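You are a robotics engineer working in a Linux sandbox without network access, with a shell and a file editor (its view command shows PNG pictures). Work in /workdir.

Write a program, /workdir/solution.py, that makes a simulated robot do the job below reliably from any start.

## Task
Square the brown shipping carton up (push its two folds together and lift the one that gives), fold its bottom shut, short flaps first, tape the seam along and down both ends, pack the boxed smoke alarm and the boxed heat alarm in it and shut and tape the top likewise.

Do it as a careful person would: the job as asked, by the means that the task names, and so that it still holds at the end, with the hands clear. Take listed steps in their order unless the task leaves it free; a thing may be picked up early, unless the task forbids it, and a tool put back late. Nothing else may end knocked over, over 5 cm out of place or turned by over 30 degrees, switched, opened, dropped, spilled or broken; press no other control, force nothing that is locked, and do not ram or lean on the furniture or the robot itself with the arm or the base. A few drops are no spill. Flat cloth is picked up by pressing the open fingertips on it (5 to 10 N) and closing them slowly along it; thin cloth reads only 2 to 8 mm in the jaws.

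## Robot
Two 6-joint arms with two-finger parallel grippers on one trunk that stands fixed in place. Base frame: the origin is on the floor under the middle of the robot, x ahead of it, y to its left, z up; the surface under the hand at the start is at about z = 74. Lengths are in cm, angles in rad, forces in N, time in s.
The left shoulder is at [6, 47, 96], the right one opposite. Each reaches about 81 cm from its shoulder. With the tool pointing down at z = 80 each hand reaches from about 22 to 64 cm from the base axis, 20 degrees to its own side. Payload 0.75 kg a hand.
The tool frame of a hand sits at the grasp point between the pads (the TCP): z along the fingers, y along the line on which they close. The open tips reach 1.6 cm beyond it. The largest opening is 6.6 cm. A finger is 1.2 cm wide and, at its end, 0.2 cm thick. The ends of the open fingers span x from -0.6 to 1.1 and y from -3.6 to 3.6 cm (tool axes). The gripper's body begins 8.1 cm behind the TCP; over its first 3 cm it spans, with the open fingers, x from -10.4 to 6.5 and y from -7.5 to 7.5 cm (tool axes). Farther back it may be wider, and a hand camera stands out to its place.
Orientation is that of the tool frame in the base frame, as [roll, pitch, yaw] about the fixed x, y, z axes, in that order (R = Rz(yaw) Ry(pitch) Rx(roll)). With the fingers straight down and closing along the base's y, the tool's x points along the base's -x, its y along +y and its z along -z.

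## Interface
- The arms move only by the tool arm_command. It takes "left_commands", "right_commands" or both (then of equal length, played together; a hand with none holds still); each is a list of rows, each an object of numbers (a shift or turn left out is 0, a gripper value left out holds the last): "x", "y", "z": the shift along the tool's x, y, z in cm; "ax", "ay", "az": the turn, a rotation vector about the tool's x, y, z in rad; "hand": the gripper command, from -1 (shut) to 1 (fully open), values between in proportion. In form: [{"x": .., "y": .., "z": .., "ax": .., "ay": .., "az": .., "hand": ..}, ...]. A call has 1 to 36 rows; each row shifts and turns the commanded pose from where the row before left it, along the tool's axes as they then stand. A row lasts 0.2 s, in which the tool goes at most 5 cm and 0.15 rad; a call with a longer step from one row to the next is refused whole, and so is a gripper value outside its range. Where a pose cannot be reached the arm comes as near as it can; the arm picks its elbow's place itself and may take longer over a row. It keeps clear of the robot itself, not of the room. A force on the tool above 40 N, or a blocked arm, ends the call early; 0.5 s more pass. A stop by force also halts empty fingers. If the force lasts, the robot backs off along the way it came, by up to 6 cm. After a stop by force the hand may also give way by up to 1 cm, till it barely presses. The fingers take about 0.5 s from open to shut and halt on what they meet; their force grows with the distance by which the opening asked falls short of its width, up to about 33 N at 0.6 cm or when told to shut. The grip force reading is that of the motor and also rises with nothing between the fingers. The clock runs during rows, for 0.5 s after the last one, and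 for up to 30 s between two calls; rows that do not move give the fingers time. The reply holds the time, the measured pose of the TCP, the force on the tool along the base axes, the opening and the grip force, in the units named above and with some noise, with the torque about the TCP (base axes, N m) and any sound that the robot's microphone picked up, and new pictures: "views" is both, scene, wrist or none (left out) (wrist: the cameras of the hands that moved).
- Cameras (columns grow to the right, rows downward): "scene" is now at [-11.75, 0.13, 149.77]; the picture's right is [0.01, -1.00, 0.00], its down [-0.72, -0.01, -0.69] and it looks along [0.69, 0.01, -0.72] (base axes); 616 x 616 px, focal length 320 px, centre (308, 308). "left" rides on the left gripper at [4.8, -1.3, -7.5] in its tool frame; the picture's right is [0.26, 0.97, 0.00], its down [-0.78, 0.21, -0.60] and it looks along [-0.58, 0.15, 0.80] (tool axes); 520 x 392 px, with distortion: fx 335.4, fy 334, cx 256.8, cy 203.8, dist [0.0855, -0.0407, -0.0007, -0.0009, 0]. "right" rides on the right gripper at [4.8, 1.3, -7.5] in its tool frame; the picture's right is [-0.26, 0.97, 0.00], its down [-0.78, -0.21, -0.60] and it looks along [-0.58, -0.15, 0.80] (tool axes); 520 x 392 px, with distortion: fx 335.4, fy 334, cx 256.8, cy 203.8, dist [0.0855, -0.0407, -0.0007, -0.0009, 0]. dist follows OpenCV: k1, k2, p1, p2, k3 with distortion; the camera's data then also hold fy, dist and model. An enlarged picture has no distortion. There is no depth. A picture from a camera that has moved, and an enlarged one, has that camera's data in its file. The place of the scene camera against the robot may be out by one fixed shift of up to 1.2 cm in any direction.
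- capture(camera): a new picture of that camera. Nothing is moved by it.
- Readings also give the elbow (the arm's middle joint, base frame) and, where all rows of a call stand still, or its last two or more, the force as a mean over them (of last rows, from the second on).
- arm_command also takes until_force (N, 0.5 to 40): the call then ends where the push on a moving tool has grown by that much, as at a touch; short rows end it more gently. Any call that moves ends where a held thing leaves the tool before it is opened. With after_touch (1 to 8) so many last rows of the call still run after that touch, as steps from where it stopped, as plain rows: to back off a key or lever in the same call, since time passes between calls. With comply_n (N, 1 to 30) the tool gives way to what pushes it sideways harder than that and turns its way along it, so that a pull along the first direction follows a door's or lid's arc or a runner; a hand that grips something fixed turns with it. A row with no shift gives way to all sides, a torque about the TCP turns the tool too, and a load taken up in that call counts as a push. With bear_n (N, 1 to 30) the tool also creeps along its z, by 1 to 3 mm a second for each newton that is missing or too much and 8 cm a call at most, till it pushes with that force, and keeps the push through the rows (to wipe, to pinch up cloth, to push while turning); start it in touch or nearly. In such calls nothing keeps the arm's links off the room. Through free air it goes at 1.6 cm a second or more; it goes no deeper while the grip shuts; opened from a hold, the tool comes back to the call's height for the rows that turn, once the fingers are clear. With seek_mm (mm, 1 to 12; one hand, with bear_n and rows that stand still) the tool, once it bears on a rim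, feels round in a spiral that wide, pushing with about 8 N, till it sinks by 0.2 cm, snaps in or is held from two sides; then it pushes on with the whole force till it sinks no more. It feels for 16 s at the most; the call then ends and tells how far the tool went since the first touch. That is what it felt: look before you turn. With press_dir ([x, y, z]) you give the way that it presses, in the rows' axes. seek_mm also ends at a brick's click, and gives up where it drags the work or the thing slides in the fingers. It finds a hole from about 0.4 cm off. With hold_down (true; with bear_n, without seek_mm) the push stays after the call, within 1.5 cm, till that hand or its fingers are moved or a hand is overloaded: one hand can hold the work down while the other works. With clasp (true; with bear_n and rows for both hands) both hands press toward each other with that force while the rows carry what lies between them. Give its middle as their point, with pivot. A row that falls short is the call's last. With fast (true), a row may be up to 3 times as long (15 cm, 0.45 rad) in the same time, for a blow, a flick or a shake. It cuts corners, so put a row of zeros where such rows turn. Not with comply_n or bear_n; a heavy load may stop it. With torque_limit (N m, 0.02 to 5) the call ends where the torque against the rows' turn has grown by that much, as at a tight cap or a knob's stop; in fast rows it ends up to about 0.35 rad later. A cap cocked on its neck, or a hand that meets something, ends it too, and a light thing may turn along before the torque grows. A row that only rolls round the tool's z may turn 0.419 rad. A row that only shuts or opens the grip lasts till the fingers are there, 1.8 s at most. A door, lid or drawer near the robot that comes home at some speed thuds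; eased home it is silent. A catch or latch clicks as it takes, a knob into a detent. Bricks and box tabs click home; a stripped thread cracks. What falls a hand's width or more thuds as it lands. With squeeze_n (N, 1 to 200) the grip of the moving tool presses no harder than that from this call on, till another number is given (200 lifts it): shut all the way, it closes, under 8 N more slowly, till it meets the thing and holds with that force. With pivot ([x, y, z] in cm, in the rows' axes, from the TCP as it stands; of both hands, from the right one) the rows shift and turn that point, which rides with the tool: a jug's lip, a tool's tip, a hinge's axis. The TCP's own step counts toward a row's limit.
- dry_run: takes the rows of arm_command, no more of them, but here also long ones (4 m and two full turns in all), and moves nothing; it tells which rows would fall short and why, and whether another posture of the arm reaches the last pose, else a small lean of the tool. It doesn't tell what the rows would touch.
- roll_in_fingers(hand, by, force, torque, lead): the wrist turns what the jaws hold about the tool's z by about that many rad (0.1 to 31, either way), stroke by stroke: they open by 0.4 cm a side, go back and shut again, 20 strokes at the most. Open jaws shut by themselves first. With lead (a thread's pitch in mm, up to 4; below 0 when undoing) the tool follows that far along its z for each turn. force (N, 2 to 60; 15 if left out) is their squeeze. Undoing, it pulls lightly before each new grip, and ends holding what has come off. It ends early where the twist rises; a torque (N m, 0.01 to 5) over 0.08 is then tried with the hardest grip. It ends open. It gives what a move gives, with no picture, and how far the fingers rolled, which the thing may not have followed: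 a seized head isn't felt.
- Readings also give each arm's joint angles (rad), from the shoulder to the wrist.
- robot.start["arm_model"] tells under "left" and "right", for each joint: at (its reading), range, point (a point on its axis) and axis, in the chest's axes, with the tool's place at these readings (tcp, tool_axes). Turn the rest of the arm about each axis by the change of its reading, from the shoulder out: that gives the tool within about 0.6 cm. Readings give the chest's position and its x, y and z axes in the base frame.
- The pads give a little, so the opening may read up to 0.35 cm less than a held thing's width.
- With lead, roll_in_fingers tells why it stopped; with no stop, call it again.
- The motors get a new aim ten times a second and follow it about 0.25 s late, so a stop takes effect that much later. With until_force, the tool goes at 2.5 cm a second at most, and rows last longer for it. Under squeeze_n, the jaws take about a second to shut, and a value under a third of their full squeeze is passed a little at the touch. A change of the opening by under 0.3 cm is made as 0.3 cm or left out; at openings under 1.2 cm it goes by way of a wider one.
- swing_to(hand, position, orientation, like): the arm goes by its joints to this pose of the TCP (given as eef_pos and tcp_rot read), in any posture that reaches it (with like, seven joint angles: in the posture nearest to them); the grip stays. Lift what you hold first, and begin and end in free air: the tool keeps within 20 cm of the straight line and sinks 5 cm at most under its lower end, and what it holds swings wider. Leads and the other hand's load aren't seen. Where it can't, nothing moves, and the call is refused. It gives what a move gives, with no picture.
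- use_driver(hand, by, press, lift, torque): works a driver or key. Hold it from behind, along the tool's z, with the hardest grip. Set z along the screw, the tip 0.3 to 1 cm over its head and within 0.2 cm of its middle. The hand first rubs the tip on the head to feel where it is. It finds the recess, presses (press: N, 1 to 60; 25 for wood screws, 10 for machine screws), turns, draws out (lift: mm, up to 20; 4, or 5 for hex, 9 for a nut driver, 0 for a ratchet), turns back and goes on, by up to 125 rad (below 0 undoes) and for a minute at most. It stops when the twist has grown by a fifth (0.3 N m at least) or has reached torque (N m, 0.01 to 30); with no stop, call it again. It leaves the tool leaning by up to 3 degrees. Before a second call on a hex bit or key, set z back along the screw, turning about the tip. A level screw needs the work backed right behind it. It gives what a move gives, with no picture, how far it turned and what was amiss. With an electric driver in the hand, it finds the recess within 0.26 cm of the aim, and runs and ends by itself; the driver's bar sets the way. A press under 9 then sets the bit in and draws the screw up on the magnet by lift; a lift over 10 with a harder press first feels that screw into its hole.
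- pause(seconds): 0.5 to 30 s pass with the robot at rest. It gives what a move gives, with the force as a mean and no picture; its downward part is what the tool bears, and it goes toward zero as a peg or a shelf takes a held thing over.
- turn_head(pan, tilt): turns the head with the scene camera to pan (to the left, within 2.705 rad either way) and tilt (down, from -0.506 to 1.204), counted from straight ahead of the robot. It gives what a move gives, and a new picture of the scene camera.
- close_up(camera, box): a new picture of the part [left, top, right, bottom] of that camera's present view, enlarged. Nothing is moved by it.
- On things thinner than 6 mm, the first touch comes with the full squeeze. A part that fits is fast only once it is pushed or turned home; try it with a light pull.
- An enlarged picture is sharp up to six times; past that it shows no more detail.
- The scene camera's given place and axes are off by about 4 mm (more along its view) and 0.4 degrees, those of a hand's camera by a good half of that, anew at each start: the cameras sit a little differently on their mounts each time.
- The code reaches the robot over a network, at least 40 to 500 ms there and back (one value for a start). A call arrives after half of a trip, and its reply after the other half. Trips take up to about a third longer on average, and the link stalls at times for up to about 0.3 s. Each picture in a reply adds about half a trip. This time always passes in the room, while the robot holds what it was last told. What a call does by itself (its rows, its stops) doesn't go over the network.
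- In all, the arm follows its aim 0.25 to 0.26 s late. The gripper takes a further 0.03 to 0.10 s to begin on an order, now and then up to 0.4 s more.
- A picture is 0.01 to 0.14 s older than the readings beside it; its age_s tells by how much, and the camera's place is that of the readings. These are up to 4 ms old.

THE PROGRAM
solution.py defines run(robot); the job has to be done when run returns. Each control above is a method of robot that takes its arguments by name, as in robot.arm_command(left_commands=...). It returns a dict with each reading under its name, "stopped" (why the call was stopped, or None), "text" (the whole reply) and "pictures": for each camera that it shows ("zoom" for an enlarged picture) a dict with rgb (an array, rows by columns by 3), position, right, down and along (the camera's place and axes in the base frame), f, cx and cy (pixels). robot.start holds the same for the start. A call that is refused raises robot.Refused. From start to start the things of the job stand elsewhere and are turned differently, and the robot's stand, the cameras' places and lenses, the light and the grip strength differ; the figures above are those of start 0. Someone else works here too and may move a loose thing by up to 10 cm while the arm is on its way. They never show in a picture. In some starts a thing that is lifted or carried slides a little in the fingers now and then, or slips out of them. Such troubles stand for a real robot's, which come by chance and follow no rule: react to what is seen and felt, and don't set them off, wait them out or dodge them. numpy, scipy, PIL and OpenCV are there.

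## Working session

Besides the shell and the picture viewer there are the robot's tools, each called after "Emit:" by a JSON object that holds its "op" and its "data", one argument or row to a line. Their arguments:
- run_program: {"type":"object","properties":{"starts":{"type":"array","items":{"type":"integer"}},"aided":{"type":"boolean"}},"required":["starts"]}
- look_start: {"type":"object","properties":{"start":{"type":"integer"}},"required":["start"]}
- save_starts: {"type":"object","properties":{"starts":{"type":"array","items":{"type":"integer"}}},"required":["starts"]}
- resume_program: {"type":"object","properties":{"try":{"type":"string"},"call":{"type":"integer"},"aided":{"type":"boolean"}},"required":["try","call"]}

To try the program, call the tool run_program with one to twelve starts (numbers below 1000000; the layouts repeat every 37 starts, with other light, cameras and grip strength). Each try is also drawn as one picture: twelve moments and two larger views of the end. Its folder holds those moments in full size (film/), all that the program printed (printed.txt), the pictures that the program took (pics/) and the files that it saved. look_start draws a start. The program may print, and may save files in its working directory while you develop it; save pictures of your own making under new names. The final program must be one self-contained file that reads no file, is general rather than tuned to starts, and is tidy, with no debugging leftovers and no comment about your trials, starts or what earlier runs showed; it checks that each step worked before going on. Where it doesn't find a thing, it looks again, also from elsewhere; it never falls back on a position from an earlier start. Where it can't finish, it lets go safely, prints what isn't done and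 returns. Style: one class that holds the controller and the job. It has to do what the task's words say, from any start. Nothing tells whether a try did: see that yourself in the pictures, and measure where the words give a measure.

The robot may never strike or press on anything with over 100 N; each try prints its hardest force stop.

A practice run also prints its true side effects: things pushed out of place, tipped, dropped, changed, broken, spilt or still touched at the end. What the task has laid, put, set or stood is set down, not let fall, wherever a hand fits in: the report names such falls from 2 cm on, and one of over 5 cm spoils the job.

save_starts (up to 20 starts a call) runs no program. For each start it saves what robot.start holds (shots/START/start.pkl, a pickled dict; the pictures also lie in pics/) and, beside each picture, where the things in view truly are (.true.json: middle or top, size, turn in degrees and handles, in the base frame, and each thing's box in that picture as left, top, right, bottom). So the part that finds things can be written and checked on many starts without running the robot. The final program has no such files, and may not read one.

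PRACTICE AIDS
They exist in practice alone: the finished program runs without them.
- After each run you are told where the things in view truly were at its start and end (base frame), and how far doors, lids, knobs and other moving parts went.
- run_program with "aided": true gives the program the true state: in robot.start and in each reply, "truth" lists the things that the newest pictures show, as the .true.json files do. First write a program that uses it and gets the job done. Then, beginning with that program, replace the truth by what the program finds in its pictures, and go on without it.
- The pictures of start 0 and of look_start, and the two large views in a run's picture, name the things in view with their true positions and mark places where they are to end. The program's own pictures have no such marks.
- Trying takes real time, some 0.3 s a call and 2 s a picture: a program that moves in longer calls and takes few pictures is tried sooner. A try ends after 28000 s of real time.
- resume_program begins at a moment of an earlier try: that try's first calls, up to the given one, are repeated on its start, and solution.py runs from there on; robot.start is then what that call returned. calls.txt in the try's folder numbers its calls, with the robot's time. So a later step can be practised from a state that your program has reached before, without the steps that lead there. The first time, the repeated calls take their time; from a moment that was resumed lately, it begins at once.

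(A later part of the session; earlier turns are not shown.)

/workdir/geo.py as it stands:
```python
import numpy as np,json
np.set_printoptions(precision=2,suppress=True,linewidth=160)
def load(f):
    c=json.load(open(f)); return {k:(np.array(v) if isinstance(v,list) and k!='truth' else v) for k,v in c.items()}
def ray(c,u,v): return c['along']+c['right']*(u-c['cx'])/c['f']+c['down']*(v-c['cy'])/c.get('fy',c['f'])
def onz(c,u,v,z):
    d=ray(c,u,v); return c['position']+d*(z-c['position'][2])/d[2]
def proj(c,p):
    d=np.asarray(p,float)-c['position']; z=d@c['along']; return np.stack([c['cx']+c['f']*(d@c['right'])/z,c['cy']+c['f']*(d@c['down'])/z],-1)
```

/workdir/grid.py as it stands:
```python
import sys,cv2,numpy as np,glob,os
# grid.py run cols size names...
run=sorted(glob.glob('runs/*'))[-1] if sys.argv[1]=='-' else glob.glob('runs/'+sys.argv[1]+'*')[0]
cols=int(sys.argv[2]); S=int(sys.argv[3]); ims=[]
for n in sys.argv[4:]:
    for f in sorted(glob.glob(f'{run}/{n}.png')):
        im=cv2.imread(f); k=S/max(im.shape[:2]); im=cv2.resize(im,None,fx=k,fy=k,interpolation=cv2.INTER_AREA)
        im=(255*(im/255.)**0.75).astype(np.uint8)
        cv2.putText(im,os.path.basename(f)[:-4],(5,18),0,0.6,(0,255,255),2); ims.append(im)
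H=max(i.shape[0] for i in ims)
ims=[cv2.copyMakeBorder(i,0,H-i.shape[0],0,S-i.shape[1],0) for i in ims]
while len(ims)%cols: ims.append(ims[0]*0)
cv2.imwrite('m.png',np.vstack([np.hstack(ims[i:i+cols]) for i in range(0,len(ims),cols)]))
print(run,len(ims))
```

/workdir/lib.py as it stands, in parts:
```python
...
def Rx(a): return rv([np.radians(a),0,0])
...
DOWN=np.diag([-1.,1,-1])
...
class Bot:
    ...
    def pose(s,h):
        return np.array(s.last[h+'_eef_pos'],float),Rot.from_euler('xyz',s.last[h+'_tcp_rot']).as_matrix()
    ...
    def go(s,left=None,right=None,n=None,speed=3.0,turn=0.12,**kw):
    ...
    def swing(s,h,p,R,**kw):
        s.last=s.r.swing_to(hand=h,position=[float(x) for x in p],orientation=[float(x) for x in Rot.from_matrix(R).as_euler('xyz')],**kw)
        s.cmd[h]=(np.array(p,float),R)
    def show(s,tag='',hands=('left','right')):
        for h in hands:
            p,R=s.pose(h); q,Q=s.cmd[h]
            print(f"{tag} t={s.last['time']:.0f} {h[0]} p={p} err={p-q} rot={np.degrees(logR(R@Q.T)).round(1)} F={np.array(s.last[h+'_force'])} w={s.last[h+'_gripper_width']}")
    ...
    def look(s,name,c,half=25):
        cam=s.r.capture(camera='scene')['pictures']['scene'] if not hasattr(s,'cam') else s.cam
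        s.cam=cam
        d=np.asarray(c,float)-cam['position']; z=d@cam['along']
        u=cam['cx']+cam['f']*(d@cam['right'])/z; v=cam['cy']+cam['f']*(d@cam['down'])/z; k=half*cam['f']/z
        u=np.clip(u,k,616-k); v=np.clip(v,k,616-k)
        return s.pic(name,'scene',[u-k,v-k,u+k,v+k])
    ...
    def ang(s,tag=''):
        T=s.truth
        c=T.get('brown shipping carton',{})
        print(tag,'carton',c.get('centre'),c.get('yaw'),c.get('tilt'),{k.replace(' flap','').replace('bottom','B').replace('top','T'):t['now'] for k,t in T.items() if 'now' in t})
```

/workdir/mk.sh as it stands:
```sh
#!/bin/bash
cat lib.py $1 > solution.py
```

Emit:
{"op": "run_program", "data": {
  "starts": [0],
  "aided": true
}}

```text
start 0: the program ran to its end; ended at 28 s after 20 calls; force stops 0; side effects: sh gun is still touched; picture: runs/006_start0/film.png
truly, at the start (base frame, cm): boxed smoke alarm middle [31.4, 16.4, 79.2], turned 143.0 degrees; brown shipping carton inside top [33.3, -10.5, 82.8], turned -90.0 degrees; boxed heat alarm middle [49.1, 19.3, 79.2], turned 123.0 degrees; brown shipping carton left bottom flap middle [28.8, -7.0, 74.9], turned to 0.0 degrees (shut 90.0, open 0.0); brown shipping carton front bottom flap middle [28.4, -10.5, 74.2], turned to 0.0 degrees (shut 90.0, open 0.0); brown shipping carton left wall middle [39.0, -7.0, 74.9], turned to 2.0 degrees (shut 90.0, open 0.0); brown shipping carton back bottom flap middle [28.4, -27.5, 75.2], turned to 0.0 degrees (shut 90.0, open 0.0); brown shipping carton back wall middle [39.0, -27.5, 75.2], turned to 178.0 degrees (shut 90.0, open 0.0); brown shipping carton left top flap middle [49.2, -7.0, 74.9], turned to 0.0 degrees (shut 90.0, open 0.0); brown shipping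 carton front top flap middle [49.6, -10.5, 74.2], turned to 0.0 degrees (shut 90.0, open 0.0); brown shipping carton back top flap middle [49.6, -27.5, 75.2], turned to 0.0 degrees (shut 90.0, open 0.0)
truly, at the end (base frame, cm): boxed smoke alarm middle [31.4, 16.4, 79.2], turned 143.0 degrees; brown shipping carton inside top [33.3, -10.5, 82.8], turned -90.0 degrees; boxed heat alarm middle [49.1, 19.3, 79.2], turned 123.0 degrees; red tape gun middle [38.9, -10.9, 105.6], turned 36.0 degrees; brown shipping carton left wall middle [39.0, -7.0, 74.9], turned to 2.0 degrees (shut 90.0, open 0.0); brown shipping carton left bottom flap middle [28.8, -7.0, 74.9], turned to 0.0 degrees (shut 90.0, open 0.0); brown shipping carton front bottom flap middle [28.4, -10.5, 74.2], turned to 0.0 degrees (shut 90.0, open 0.0); brown shipping carton back wall middle [39.0, -27.5, 75.2], turned to 178.0 degrees (shut 90.0, open 0.0); brown shipping carton back bottom flap middle [28.4, -27.5, 75.2], turned to 0.0 degrees (shut 90.0, open 0.0); brown shipping carton left top flap middle [49.2, -7.0, 74.9], turned to 0.0 degrees (shut 90.0, open 0.0); brown shipping carton front top flap middle [49.6, -10.5, 74.2], turned to 0.0 degrees (shut 90.0, open 0.0); brown shipping carton back top flap middle [49.6, -27.5, 75.2], turned to 0.0 degrees (shut 90.0, open 0.0)
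truly, parts that move: brown shipping carton left bottom flap turns from 90 (shut) to 0 (open) degrees: 0 at the start, 0 to 0 on the way, 0 at the end; brown shipping carton front bottom flap turns from 90 (shut) to 0 (open) degrees: 0 at the start, 0 to 0 on the way, 0 at the end; brown shipping carton left wall turns from 90 (shut) to 0 (open) degrees: 2 at the start, 2 to 2 on the way, 2 at the end; brown shipping carton back bottom flap turns from 90 (shut) to 0 (open) degrees: 0 at the start, 0 to 0 on the way, 0 at the end; brown shipping carton back wall turns from 90 (shut) to 0 (open) degrees: 178 at the start, 178 to 178 on the way, 178 at the end; brown shipping carton left top flap turns from 90 (shut) to 0 (open) degrees: 0 at the start, 0 to 0 on the way, 0 at the end; brown shipping carton front top flap turns from 90 (shut) to 0 (open) degrees: 0 at the start, 0 to 0 on the way, 0 at the end; brown shipping carton back top flap turns from 90 (shut) to 0 (open) degrees: 0 at the start, 0 to 0 on the way, 0 at the end
a t=7 r p=[ 37.95 -55.52  76.97] err=[0.18 0.38 0.37] rot=[ 1.  -0.3 -0.4] F=[ 2.9 -1.3  3.8] w=6.59
a t=8 r p=[ 38.04 -55.45  76.88] err=[0.27 0.45 0.28] rot=[ 0.8 -0.5  0.2] F=[ 5.2 -1.2  6.2] w=2.18
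32.9
a t=11 r p=[ 37.11 -55.44  88.7 ] err=[-0.66  0.46 -1.3 ] rot=[1.4 1.7 0.1] F=[  1.3  -0.6 -11.6] w=2.18
{'name': 'red tape gun', 'centre': [41.4, -53.7, 85.4], 'size': [30.7, 12.5, 5.8], 'yaw': 0.0, 'tilt': 38, 'foot_top_z': [73.5, 97.3], 'handles': [[34.0, -55.4, 91.1]]}
a t=14 r p=[ 24.88 -20.15  99.54] err=[-0.12 -0.15 -0.46] rot=[-0.2  0.3  0. ] F=[-4.8 -6.8 -7.9] w=2.18
{'name': 'red tape gun', 'centre': [28.6, -18.3, 95.1], 'size': [30.7, 12.5, 5.8], 'yaw': -1.0, 'tilt': 44, 'foot_top_z': [82.3, 107.9], 'handles': [[21.9, -19.9, 101.7]]}
a t=19 r p=[ 28.   -15.49 104.56] err=[ 0.   -0.49 -0.44] rot=[-0.5 -0.2 -0.5] F=[-7.  -9.6 -8.8] w=2.18
{'name': 'red tape gun', 'centre': [26.6, -11.3, 100.2], 'size': [30.7, 12.5, 5.8], 'yaw': 83.0, 'tilt': 44, 'foot_top_z': [87.4, 112.9], 'handles': [[27.5, -18.2, 106.6]]}
a t=22 r p=[ 28.15 -15.22 104.66] err=[ 0.15 -0.22 -0.34] rot=[-0.4 -0.2 -0.3] F=[ 1.5  0.8 -2.3] w=2.18
{'name': 'red tape gun', 'centre': [23.9, -15.7, 99.8], 'size': [30.7, 12.5, 5.8], 'yaw': 163.0, 'tilt': 45, 'foot_top_z': [86.7, 112.8], 'handles': [[30.7, -15.9, 106.4]]}
a t=26 r p=[ 28.07 -15.29 104.63] err=[ 0.07 -0.29 -0.37] rot=[-0.6  0.1  0.1] F=[-3.5 -6.1 -5.9] w=2.18
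[[-0.  0.  1.]
 [ 0. -1.  0.]
 [ 1.  0.  0.]]
a t=28 r p=[ 35.1  -14.97 108.82] err=[ 0.1   0.03 -1.18] rot=[-1.6  1.2  0.3] F=[ 4.4  9.3 -0.5] w=2.18
{'name': 'red tape gun', 'centre': [38.9, -10.9, 105.6], 'size': [30.7, 12.5, 5.8], 'yaw': 36.0, 'tilt': 38, 'foot_top_z': [96.0, 115.2], 'handles': [[32.5, -17.2, 108.9]]}
[1.129, -0.002, 0.0, 1.665, -0.74, 1.216, 0.237]
```

```bash
cd /workdir; python3 grid.py - 3 500 'g?' 'h[0-4]'
```

```text
runs/006_start0 9
```

View /workdir/m.png

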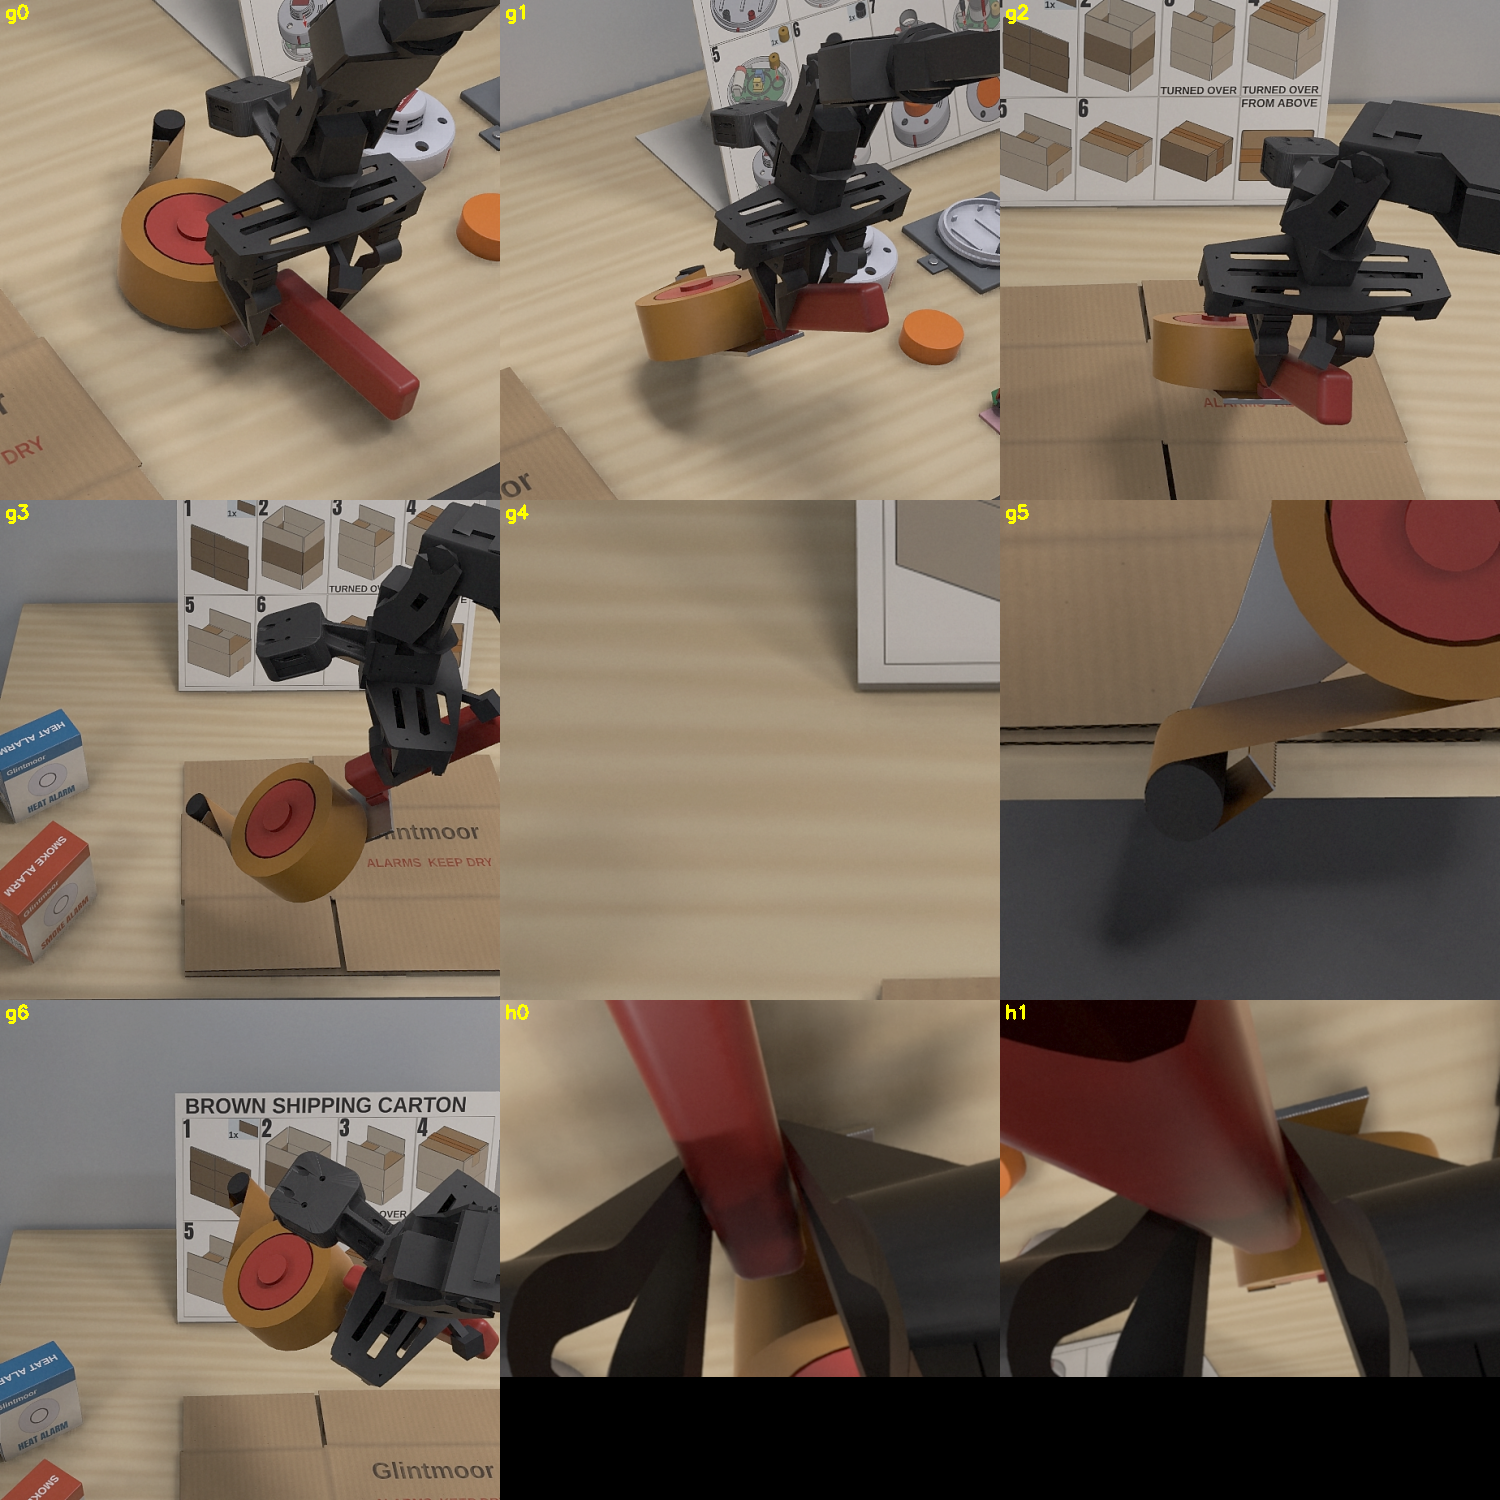

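```bash
cd /workdir
cat > e3.py <<'E'
def run(robot):
    b=Bot(robot)
    b.swing('left',[36,25,105],DOWN)
    X=39
    def Lp(y,z,t):  # tip position, tilt toward -y
        R=Rx(-t)@DOWN; return (np.array([X,y,z])-R@[0,0,1.6],R,-1)
    def Rp(y,z,t):
        R=Rx(t)@DOWN; return (np.array([X,y,z])-R@[0,-3.3,1.6],R,1)
    b.go(left=Lp(3.5,90,0),right=Rp(-41.5,90,15))
    b.go(left=Lp(3.5,76,0),right=Rp(-41.5,76,15)); b.show('a')
    b.go(left=Lp(3.5,73.6,0),right=Rp(-41.5,73.6,15),n=4); b.show('a')
    b.look('g0',[39,-19,80],30); b.ang()
    b.go(left=Lp(1.0,73.8,0),right=Rp(-39.0,73.8,15),n=5); b.show('b')
    b.look('g1',[39,-19,80],30); b.ang()
    b.go(left=Lp(0.5,73.8,0),right=Rp(-38.5,74.2,15),n=3); b.show('b')
    b.look('g2',[39,-19,80],30); b.ang()
    for i,th in enumerate((6,12,20,35,50,70,90)):
        t=np.radians(th); w=24+17*np.cos(t)
        yr=-38.5+max(0,th-35)/55*3; 
        b.go(left=Lp(yr+w-1.6+min(th,50)/50*0.8,73.8,max(0,th-25)/65*42),right=Rp(yr,74.2+17*np.sin(t)-min(th,35)/35*1.2,15+min(th,50)/50*25),speed=1); b.show('c%d'%th)
        b.look('g%d'%(3+i),[39,-19,80],30); b.ang()
    b.go(right=Rp(-45,96,40),speed=1)
    b.look('h0',[39,-19,80],30); b.ang()
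    robot.pause(seconds=10)
    b.look('h1',[39,-19,80],30); b.ang()
E
./mk.sh e3.py
```

```text
(no output)
```

Emit:
{"op": "run_program", "data": {
  "starts": [0],
  "aided": true
}}

```text
start 0: the program ran to its end; ended at 36 s after 28 calls; force stops 2, the hardest at 40 N; side effects: shipper is still touched; picture: runs/007_start0/film.png
truly, at the start (base frame, cm): boxed smoke alarm middle [31.4, 16.4, 79.2], turned 143.0 degrees; brown shipping carton inside top [33.3, -10.5, 82.8], turned -90.0 degrees; boxed heat alarm middle [49.1, 19.3, 79.2], turned 123.0 degrees; brown shipping carton left bottom flap middle [28.8, -7.0, 74.9], turned to 0.0 degrees (shut 90.0, open 0.0); brown shipping carton front bottom flap middle [28.4, -10.5, 74.2], turned to 0.0 degrees (shut 90.0, open 0.0); brown shipping carton left wall middle [39.0, -7.0, 74.9], turned to 2.0 degrees (shut 90.0, open 0.0); brown shipping carton back bottom flap middle [28.4, -27.5, 75.2], turned to 0.0 degrees (shut 90.0, open 0.0); brown shipping carton back wall middle [39.0, -27.5, 75.2], turned to 178.0 degrees (shut 90.0, open 0.0); brown shipping carton left top flap middle [49.2, -7.0, 74.9], turned to 0.0 degrees (shut 90.0, open 0.0); brown shipping carton front top flap middle [49.6, -10.5, 74.2], turned to 0.0 degrees (shut 90.0, open 0.0); brown shipping carton back top flap middle [49.6, -27.5, 75.2], turned to 0.0 degrees (shut 90.0, open 0.0)
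truly, at the end (base frame, cm): brown shipping carton middle [40.5, -20.6, 75.9], turned -93.0 degrees; boxed smoke alarm middle [31.4, 16.4, 79.2], turned 143.0 degrees; brown shipping carton inside top [34.5, -19.3, 84.3], turned -93.0 degrees; boxed heat alarm middle [49.1, 19.3, 79.2], turned 123.0 degrees; brown shipping carton left wall middle [40.7, -17.0, 76.2], turned to 2.1 degrees (shut 90.0, open 0.0); brown shipping carton left top flap middle [50.9, -17.6, 76.6], turned to 0.2 degrees (shut 90.0, open 0.0); brown shipping carton left bottom flap middle [30.5, -16.4, 75.8], turned to -0.5 degrees (shut 90.0, open 0.0); brown shipping carton front top flap middle [51.1, -21.2, 76.3], turned to -0.3 degrees (shut 90.0, open 0.0); brown shipping carton front bottom flap middle [29.9, -20.0, 75.5], turned to 0.8 degrees (shut 90.0, open 0.0); brown shipping carton back wall middle [39.5, -37.3, 78.8], turned to 177.9 degrees (shut 90.0, open 0.0); brown shipping carton back top flap middle [50.1, -37.9, 79.2], turned to 0.6 degrees (shut 90.0, open 0.0); brown shipping carton back bottom flap middle [28.9, -36.7, 78.3], turned to 0.4 degrees (shut 90.0, open 0.0); red tape gun middle [42.4, -53.9, 76.9], turned 5.0 degrees; carton leaflet middle [76.9, -19.0, 87.3], turned -90.0 degrees; orange dust cap middle [38.5, -75.5, 75.0], turned -90.0 degrees; alarm cover middle [51.0, -75.5, 76.4], turned -65.0 degrees
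truly, parts that move: brown shipping carton left bottom flap turns from 90 (shut) to 0 (open) degrees: 0 at the start, -0.5 to 0 on the way, -0.5 at the end; brown shipping carton front bottom flap turns from 90 (shut) to 0 (open) degrees: 0 at the start, 0 to 0.8 on the way, 0.8 at the end; brown shipping carton left wall turns from 90 (shut) to 0 (open) degrees: 2 at the start, 2 to 2.3 on the way, 2.1 at the end; brown shipping carton back bottom flap turns from 90 (shut) to 0 (open) degrees: 0 at the start, 0 to 0.4 on the way, 0.4 at the end; brown shipping carton back wall turns from 90 (shut) to 0 (open) degrees: 178 at the start, 177.7 to 178 on the way, 177.9 at the end; brown shipping carton left top flap turns from 90 (shut) to 0 (open) degrees: 0 at the start, 0 to 0.2 on the way, 0.2 at the end; brown shipping carton front top flap turns from 90 (shut) to 0 (open) degrees: 0 at the start, -0.3 to 0 on the way, -0.3 at the end; brown shipping carton back top flap turns from 90 (shut) to 0 (open) degrees: 0 at the start, 0 to 0.6 on the way, 0.6 at the end
=[1.2 0.5 1.3] F=[-9.7 18.4 10.8] w=0.0
c20 t=15 r p=[ 38.97 -36.21  81.9 ] err=[-0.03 -0.02 -0.27] rot=[ 0.3  0.1 -0. ] F=[ 9.1 -1.4 -5.3] w=6.59
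 carton [39.3, -10.0, 75.6] -91.0 7 {'left wall': 2.0, 'back wall': 178.0, 'left T': 0.0, 'left B': 0.0, 'back B': 0.0, 'back T': 0.0, 'front T': 0.0, 'front B': 0.0}
c35 t=17 l p=[40.43  0.33 75.51] err=[1.43 1.76 0.12] rot=[1.8 0.4 2. ] F=[-2.6 10.9 22. ] w=0.0
c35 t=17 r p=[ 38.41 -36.61  85.32] err=[-0.59 -0.03 -0.55] rot=[ 0.2  1.4 -0.3] F=[-0.4 -2.2 -7.5] w=6.59
 carton [39.4, -11.3, 76.8] -92.0 13 {'left wall': 2.1, 'back wall': 177.9, 'right B': -0.0, 'left T': 0.0, 'left B': 0.0, 'back T': 0.0, 'back B': 0.0, 'front T': 0.0, 'front B': 0.0}
  STOP stopped in row 4 (left hand): the force on the tool passed its limit at 40 N (the readings are from after the stop); the commanded pose is now the measured one
c50 t=18 l p=[40.56 -0.18 75.6 ] err=[0. 0. 0.] rot=[0. 0. 0.] F=[-4.1  6.4  1.8] w=0.0
c50 t=18 r p=[ 38.86 -36.69  87.18] err=[0. 0. 0.] rot=[0. 0. 0.] F=[ 1.9 -1.5  3.5] w=6.59
 carton [39.8, -11.8, 77.3] -92.0 15 {'left wall': 2.1, 'back wall': 177.9, 'right B': -0.0, 'left T': 0.0, 'left B': 0.0, 'back T': 0.0, 'back B': 0.0, 'front T': 0.0, 'front B': -0.0}
c70 t=20 l p=[40.77 -5.56 75.53] err=[1.77 1.24 0.33] rot=[ 0.9 -0.8  0.8] F=[-2.8 10.4  7. ] w=0.0
c70 t=20 r p=[ 38.67 -35.83  91.37] err=[-0.33 -0.74 -0.95] rot=[-0.7  1.2 -0.6] F=[-2.8 -4.9 -3.4] w=6.59
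 carton [39.9, -16.8, 79.6] -94.0 27 {'back wall': 177.8, 'left wall': 2.2, 'right B': -0.0, 'back T': 0.0, 'back B': 0.0, 'left T': 0.0, 'left B': 0.0, 'front T': 0.0, 'front B': -0.0}
  STOP stopped in row 5 (left hand): the force on the tool passed its limit at 40 N (the readings are from after the stop); the commanded pose is now the measured one
c90 t=22 l p=[41.53 -8.   75.25] err=[0. 0. 0.] rot=[0. 0. 0.] F=[-2.1  2.9  1.5] w=0.0
c90 t=22 r p=[ 39.46 -36.06  92.59] err=[0. 0. 0.] rot=[0. 0. 0.] F=[ 3.4 -1.1 -0.4] w=6.59
 carton [40.7, -19.1, 80.3] -94.0 31 {'back wall': 177.7, 'left wall': 2.3, 'right B': -0.0, 'back T': 0.0, 'back B': 0.0, 'left T': 0.0, 'left B': 0.0, 'front T': 0.0, 'front B': -0.0}
 carton [40.5, -20.6, 75.9] -93.0 7 {'left wall': 2.1, 'left T': 0.2, 'left B': -0.5, 'front T': -0.3, 'front B': 0.8, 'back wall': 177.9, 'back T': 0.6, 'back B': 0.4}
 carton [40.5, -20.6, 75.9] -93.0 7 {'left wall': 2.1, 'left T': 0.2, 'left B': -0.5, 'front T': -0.3, 'front B': 0.8, 'back wall': 177.9, 'back T': 0.6, 'back B': 0.4}
```

```bash
cd /workdir; python3 grid.py - 4 380 'g?' 'h[0-4]'
```

```text
runs/007_start0 12
```

View /workdir/m.png

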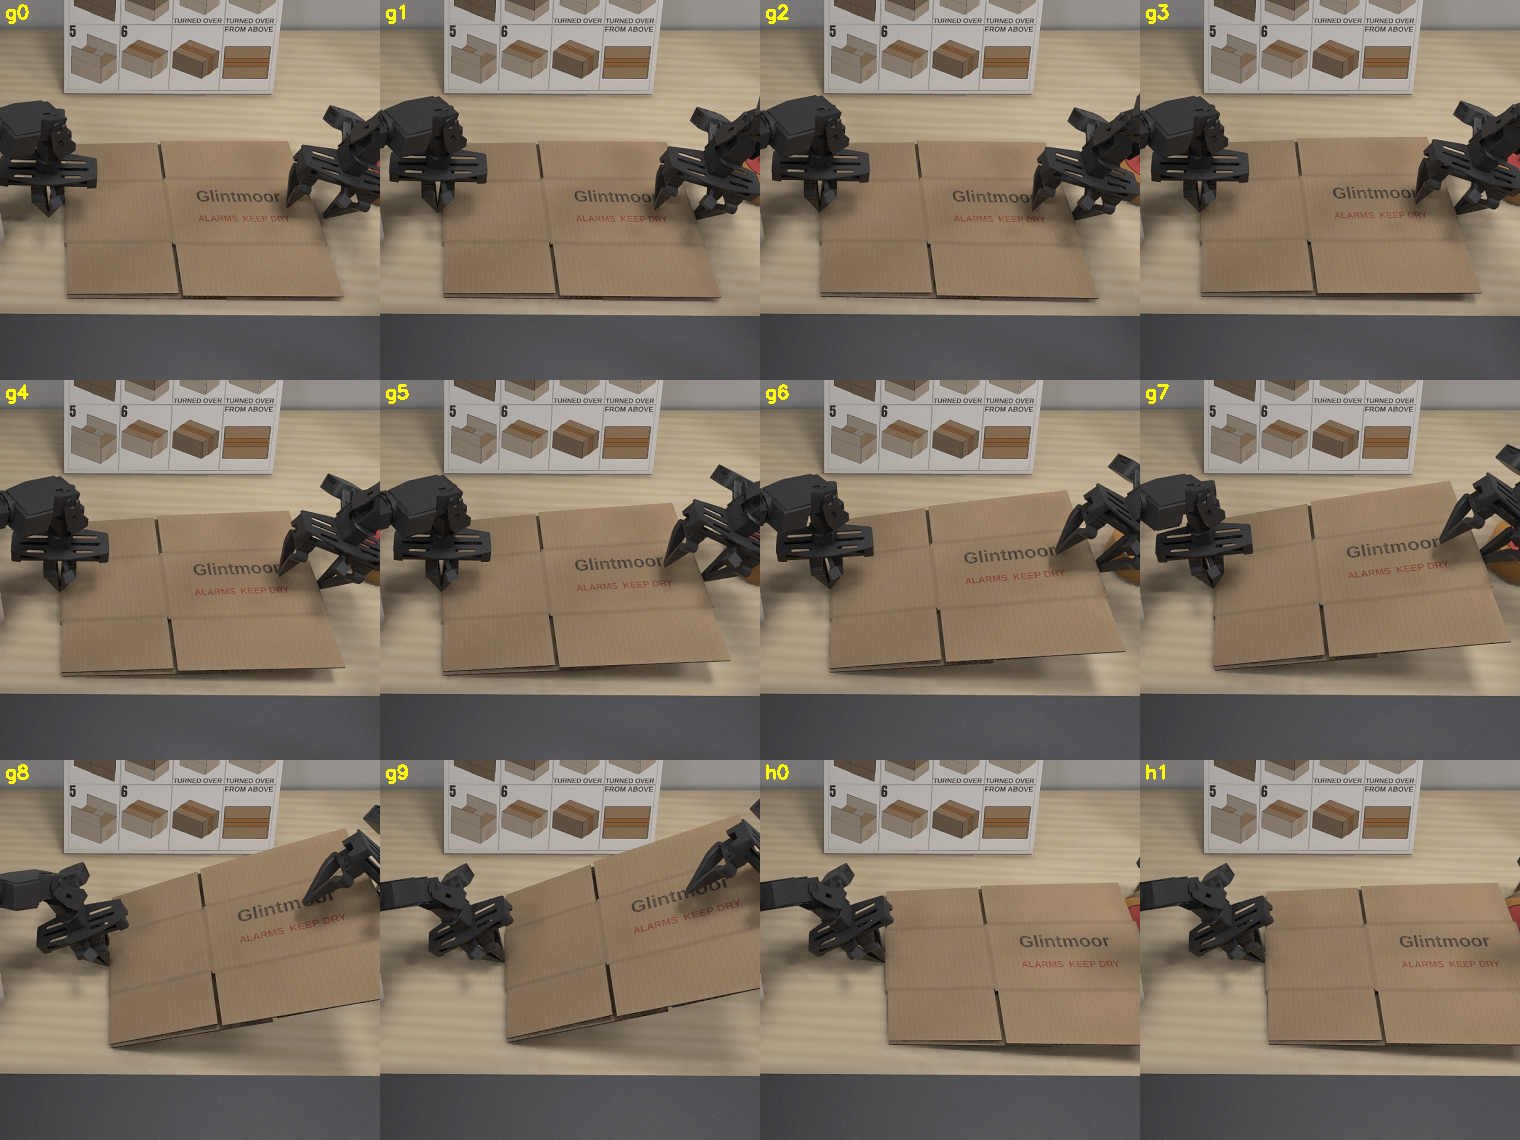

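```bash
cd /workdir; head -20 runs/007_start0/printed.txt | cut -c1-130
```

```text
a t=6 l p=[38.89  3.52 77.35] err=[-0.11  0.02 -0.25] rot=[ 0.5  0.4 -0.1] F=[ 0.6 -1.3  3.5] w=0.0
a t=6 r p=[ 39.32 -38.48  78.81] err=[0.32 0.25 0.41] rot=[ 0.7 -0.3 -0.3] F=[ 3.  -0.4  3.8] w=6.59
a t=8 l p=[38.88  3.66 75.51] err=[-0.12  0.16  0.31] rot=[ 0.5  0.4 -0.1] F=[-6.5  7.2 16. ] w=0.0
a t=8 r p=[ 39.3  -38.41  76.46] err=[0.3  0.32 0.46] rot=[ 0.8 -0.2 -0.3] F=[ 0.2 -1.3  7.8] w=6.59
 carton [39.0, -10.5, 74.2] -90.0 0 {'back wall': 178.0, 'left wall': 2.0, 'right B': -0.0, 'back T': 0.0, 'left B': 0.0, 'left T'
b t=10 l p=[39.71  2.23 75.5 ] err=[0.71 1.23 0.1 ] rot=[1.2 0.6 1. ] F=[-12.4  20.5  18.1] w=0.0
b t=10 r p=[ 38.87 -36.27  76.47] err=[-0.13 -0.04  0.27] rot=[ 0.5  0.3 -0.5] F=[-5.6 -3.3  4.8] w=6.59
 carton [39.1, -10.1, 74.2] -90.0 0 {'back wall': 178.0, 'left wall': 2.0, 'left T': 0.0, 'back T': 0.0, 'back B': 0.0, 'left B': 
b t=11 l p=[39.87  1.84 75.49] err=[0.87 1.34 0.09] rot=[1.2 0.6 1.1] F=[-13.3  21.8  16.4] w=0.0
b t=11 r p=[ 38.76 -35.91  76.44] err=[-0.24 -0.18 -0.16] rot=[ 0.4  0.5 -0.4] F=[-5.4 -2.9 -1.8] w=6.59
 carton [39.1, -9.8, 74.2] -91.0 0 {'left wall': 2.0, 'back wall': 178.0, 'left T': 0.0, 'left B': 0.0, 'back B': 0.0, 'back T': 0
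c6 t=12 l p=[39.86  1.84 75.5 ] err=[0.86 0.94 0.1 ] rot=[0.7 0.2 1. ] F=[ 5.  -2.1 14.9] w=0.0
c6 t=12 r p=[ 38.91 -35.99  77.91] err=[-0.09 -0.13 -0.4 ] rot=[ 0.   0.5 -0.1] F=[ 7.7 -0.3 -7.3] w=6.59
 carton [39.2, -9.8, 74.6] -90.0 2 {'left wall': 2.0, 'back wall': 178.0, 'right B': -0.0, 'left T': 0.0, 'left B': 0.0, 'back B':
c12 t=14 l p=[39.85  1.84 75.5 ] err=[0.85 1.12 0.1 ] rot=[0.7 0.2 1. ] F=[-9.2 18.7 13.4] w=0.0
c12 t=14 r p=[ 38.94 -36.02  79.71] err=[-0.06 -0.03 -0.29] rot=[ 0.3  0.4 -0.1] F=[ 6.1  0.1 -6.8] w=6.59
 carton [39.2, -9.8, 75.0] -90.0 4 {'left wall': 2.0, 'back wall': 178.0, 'left T': 0.0, 'left B': 0.0, 'back B': 0.0, 'back T': 0
c20 t=15 l p=[40.01  1.6  75.51] err=[1.01 1.41 0.11] rot=[1.2 0.5 1.3] F=[-9.7 18.4 10.8] w=0.0
c20 t=15 r p=[ 38.97 -36.21  81.9 ] err=[-0.03 -0.02 -0.27] rot=[ 0.3  0.1 -0. ] F=[ 9.1 -1.4 -5.3] w=6.59
 carton [39.3, -10.0, 75.6] -91.0 7 {'left wall': 2.0, 'back wall': 178.0, 'left T': 0.0, 'left B': 0.0, 'back B': 0.0, 'back T': 
```

```bash
cd /workdir
cat > e3.py <<'E'
def run(robot):
    b=Bot(robot)
    b.swing('left',[36,25,105],DOWN)
    X=39
    def Lp(y,z,t):  # tip position, tilt toward -y
        R=Rx(-t)@DOWN; return (np.array([X,y,z])-R@[0,0,1.6],R,-1)
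    def Rp(y,z,t):
        R=Rx(t)@DOWN; return (np.array([X,y,z])-R@[0,-3.3,1.6],R,1)
    b.go(left=Lp(2.3,90,10),right=Rp(-41.5,90,15))
    b.go(left=Lp(2.3,76,10),right=Rp(-41.5,76,15))
    b.go(left=Lp(2.3,73.6,10),right=Rp(-41.5,73.9,15),n=4); b.show('a')
    for i,(y,z) in enumerate(((-38.5,73.9),(-37.5,73.9),(-37,73.9),(-37,75),(-37,76),(-36.5,77.5),(-36,79),(-35,82),(-33,84.5))):
        b.go(right=Rp(y,z,15),speed=0.6); b.show('b')
        b.look('g%d'%i,[39,-19,80],30); b.ang()
E
./mk.sh e3.py
```

```text
(no output)
```

Emit:
{"op": "run_program", "data": {
  "starts": [0],
  "aided": true
}}

```text
start 0: the program ran to its end; ended at 21 s after 23 calls; force stops 0; side effects: shipper right is still touched; shipper left is still touched; picture: runs/008_start0/film.png
truly, at the start (base frame, cm): boxed smoke alarm middle [31.4, 16.4, 79.2], turned 143.0 degrees; brown shipping carton inside top [33.3, -10.5, 82.8], turned -90.0 degrees; boxed heat alarm middle [49.1, 19.3, 79.2], turned 123.0 degrees; brown shipping carton left bottom flap middle [28.8, -7.0, 74.9], turned to 0.0 degrees (shut 90.0, open 0.0); brown shipping carton front bottom flap middle [28.4, -10.5, 74.2], turned to 0.0 degrees (shut 90.0, open 0.0); brown shipping carton left wall middle [39.0, -7.0, 74.9], turned to 2.0 degrees (shut 90.0, open 0.0); brown shipping carton back bottom flap middle [28.4, -27.5, 75.2], turned to 0.0 degrees (shut 90.0, open 0.0); brown shipping carton back wall middle [39.0, -27.5, 75.2], turned to 178.0 degrees (shut 90.0, open 0.0); brown shipping carton left top flap middle [49.2, -7.0, 74.9], turned to 0.0 degrees (shut 90.0, open 0.0); brown shipping carton front top flap middle [49.6, -10.5, 74.2], turned to 0.0 degrees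 (shut 90.0, open 0.0); brown shipping carton back top flap middle [49.6, -27.5, 75.2], turned to 0.0 degrees (shut 90.0, open 0.0)
truly, at the end (base frame, cm): brown shipping carton middle [39.3, -8.9, 77.0], turned -89.0 degrees; boxed smoke alarm middle [31.4, 16.4, 79.2], turned 143.0 degrees; brown shipping carton inside top [33.6, -6.9, 85.4], turned -89.0 degrees; boxed heat alarm middle [49.1, 19.3, 79.2], turned 123.0 degrees; brown shipping carton left wall middle [39.3, -5.3, 76.9], turned to 2.0 degrees (shut 90.0, open 0.0); brown shipping carton back wall middle [39.5, -25.2, 82.0], turned to 178.0 degrees (shut 90.0, open 0.0); brown shipping carton left bottom flap middle [29.1, -5.4, 76.8], turned to 0.0 degrees (shut 90.0, open 0.0); brown shipping carton left top flap middle [49.5, -5.2, 76.9], turned to 0.0 degrees (shut 90.0, open 0.0); brown shipping carton back top flap middle [50.1, -25.1, 82.0], turned to 0.0 degrees (shut 90.0, open 0.0); brown shipping carton back bottom flap middle [28.9, -25.3, 82.0], turned to 0.0 degrees (shut 90.0, open 0.0); brown shipping carton front bottom flap middle [28.7, -9.0, 77.0], turned to 0.0 degrees (shut 90.0, open 0.0); brown shipping carton front top flap middle [50.0, -8.8, 77.0], turned to 0.0 degrees (shut 90.0, open 0.0); red tape gun middle [42.4, -53.8, 76.9], turned 5.0 degrees; carton leaflet middle [76.9, -19.0, 87.3], turned -90.0 degrees; orange dust cap middle [38.5, -75.5, 75.0], turned -90.0 degrees; alarm cover middle [51.0, -75.5, 76.4], turned -65.0 degrees
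truly, parts that move: brown shipping carton left bottom flap turns from 90 (shut) to 0 (open) degrees: 0 at the start, 0 to 0 on the way, 0 at the end; brown shipping carton front bottom flap turns from 90 (shut) to 0 (open) degrees: 0 at the start, 0 to 0 on the way, 0 at the end; brown shipping carton left wall turns from 90 (shut) to 0 (open) degrees: 2 at the start, 2 to 2 on the way, 2 at the end; brown shipping carton back bottom flap turns from 90 (shut) to 0 (open) degrees: 0 at the start, 0 to 0 on the way, 0 at the end; brown shipping carton back wall turns from 90 (shut) to 0 (open) degrees: 178 at the start, 178 to 178 on the way, 178 at the end; brown shipping carton left top flap turns from 90 (shut) to 0 (open) degrees: 0 at the start, 0 to 0 on the way, 0 at the end; brown shipping carton front top flap turns from 90 (shut) to 0 (open) degrees: 0 at the start, 0 to 0 on the way, 0 at the end; brown shipping carton back top flap turns from 90 (shut) to 0 (open) degrees: 0 at the start, 0 to 0 on the way, 0 at the end
06 -35.27  76.44] err=[ 0.06 -1.04  0.14] rot=[ 0.3  0.6 -1.9] F=[-11.1 -10.1  10.5] w=6.59
 carton [39.1, -9.1, 74.2] -90.0 0 {'left wall': 2.0, 'back wall': 178.0, 'left B': 0.0, 'left T': 0.0, 'back T': 0.0, 'back B': 0.0, 'front B': 0.0, 'front T': 0.0}
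b t=13 l p=[38.93  2.72 75.51] err=[-0.07  0.14  0.33] rot=[0.5 0.6 0. ] F=[-5.6  8.1 20.5] w=0.0
b t=13 r p=[ 38.78 -35.25  76.56] err=[-0.22 -1.02 -0.84] rot=[-0.   1.2 -1.1] F=[-0.3 -5.6 -7.5] w=6.59
 carton [39.1, -9.1, 74.2] -91.0 0 {'left wall': 2.0, 'back wall': 178.0, 'left B': 0.0, 'left T': 0.0, 'back T': 0.0, 'back B': 0.0, 'front B': 0.0, 'front T': 0.0}
b t=14 l p=[38.93  2.73 75.52] err=[-0.07  0.15  0.34] rot=[0.5 0.6 0. ] F=[-5.9  7.8 18.8] w=0.0
b t=14 r p=[ 38.82 -35.23  77.61] err=[-0.18 -1.   -0.79] rot=[-0.1  1.1 -1.1] F=[ 1.3 -8.1 -8. ] w=6.59
 carton [39.1, -9.1, 74.5] -91.0 2 {'left wall': 2.0, 'back wall': 178.0, 'right B': -0.0, 'left B': 0.0, 'left T': 0.0, 'back T': 0.0, 'back B': 0.0, 'front B': 0.0, 'front T': 0.0}
b t=16 l p=[38.93  2.73 75.52] err=[-0.07  0.15  0.34] rot=[0.5 0.6 0. ] F=[-5.4  7.5 19.2] w=0.0
b t=16 r p=[ 38.79 -35.16  79.05] err=[-0.21 -1.43 -0.85] rot=[-0.2  1.2 -1.2] F=[-1.6 -8.8 -8.3] w=6.59
 carton [39.1, -9.1, 75.0] -91.0 4 {'left wall': 2.0, 'back wall': 178.0, 'left B': 0.0, 'left T': 0.0, 'back T': 0.0, 'back B': 0.0, 'front B': 0.0, 'front T': 0.0}
b t=17 l p=[38.93  2.73 75.51] err=[-0.07  0.15  0.33] rot=[0.5 0.6 0. ] F=[-5.4  8.1 19.4] w=0.0
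b t=17 r p=[ 39.02 -35.05  80.65] err=[ 0.02 -1.82 -0.75] rot=[-0.5  1.1 -1.6] F=[ -1.1 -11.   -7.8] w=6.59
 carton [39.1, -9.1, 75.4] -91.0 6 {'left wall': 2.0, 'back wall': 178.0, 'left B': 0.0, 'left T': 0.0, 'back T': 0.0, 'back B': 0.0, 'front B': 0.0, 'front T': 0.0}
b t=19 l p=[38.93  2.74 75.51] err=[-0.07  0.16  0.33] rot=[0.5 0.6 0. ] F=[-5.3  7.7 19.2] w=0.0
b t=19 r p=[ 39.14 -34.66  83.66] err=[ 0.14 -2.43 -0.74] rot=[-0.7  1.  -1.9] F=[ -0.8 -13.1  -4.6] w=6.59
 carton [39.2, -9.0, 76.3] -90.0 10 {'left wall': 2.0, 'back wall': 178.0, 'left B': 0.0, 'left T': 0.0, 'back T': 0.0, 'back B': 0.0, 'front B': 0.0, 'front T': 0.0}
b t=21 l p=[38.93  2.75 75.51] err=[-0.07  0.17  0.33] rot=[0.5 0.6 0. ] F=[-6.3  8.1 19.8] w=0.0
b t=21 r p=[ 39.81 -34.17  86.04] err=[ 0.81 -3.94 -0.86] rot=[-1.6  0.4 -2.8] F=[ -1.3 -21.7  -2.7] w=6.61
 carton [39.3, -8.9, 77.0] -89.0 14 {'left wall': 2.0, 'back wall': 178.0, 'left B': 0.0, 'left T': 0.0, 'back T': 0.0, 'back B': 0.0, 'front B': 0.0, 'front T': 0.0}
```

```bash
cd /workdir
cat > e3.py <<'E'
def run(robot):
    b=Bot(robot)
    b.swing('left',[36,25,105],DOWN)
    X=39
    def Lp(y,z,t):
        R=Rx(-t)@DOWN; return (np.array([X,y,z])-R@[0,3.3,1.6],R,1)
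    def Rp(y,z,t,op):
        R=Rx(t)@DOWN; return (np.array([X,y,z])-R@[0,-3.3*op,1.6],R,2*op-1)
    def tip(h,o):
        p,R=b.pose(h); return p+R@[0,o,1.6]
    b.go(left=Lp(2.3,90,15),right=Rp(-41.5,90,15,1))
    b.go(left=Lp(2.3,76,15),right=Rp(-41.5,77,15,1))
    b.go(left=Lp(2.3,73.6,15),n=4)
    for k,(t,op,z0) in enumerate(((0,0,74.0),(15,1,74.5),(15,1,74.9),(30,0,74.6))):
        b.go(right=Rp(-41.5,77,t,op)); b.go(right=Rp(-41,z0,t,op),speed=1)
        for i,(y,z) in enumerate(((-38,0),(-35,0),(-33,0),(-33,1.5),(-32,3))):
            b.go(right=Rp(y,z0+z,t,op),left=Lp(2.3-(y+38)*0.5,73.6,15),speed=1)
            b.look('g%d%d'%(k,i),[39,-19,80],30); T=b.truth
            print(k,tip('left',3.3),tip('right',-3.3*op),b.last['right_force'],T['left wall']['now'],T['brown shipping carton']['tilt'])
        if T['left wall']['now']>5: break
        b.go(right=Rp(-36,z0,t,op),left=Lp(2.3,73.6,15),speed=1)
        b.go(right=Rp(-41,z0,t,op),speed=1)
E
./mk.sh e3.py
```

```text
(no output)
```

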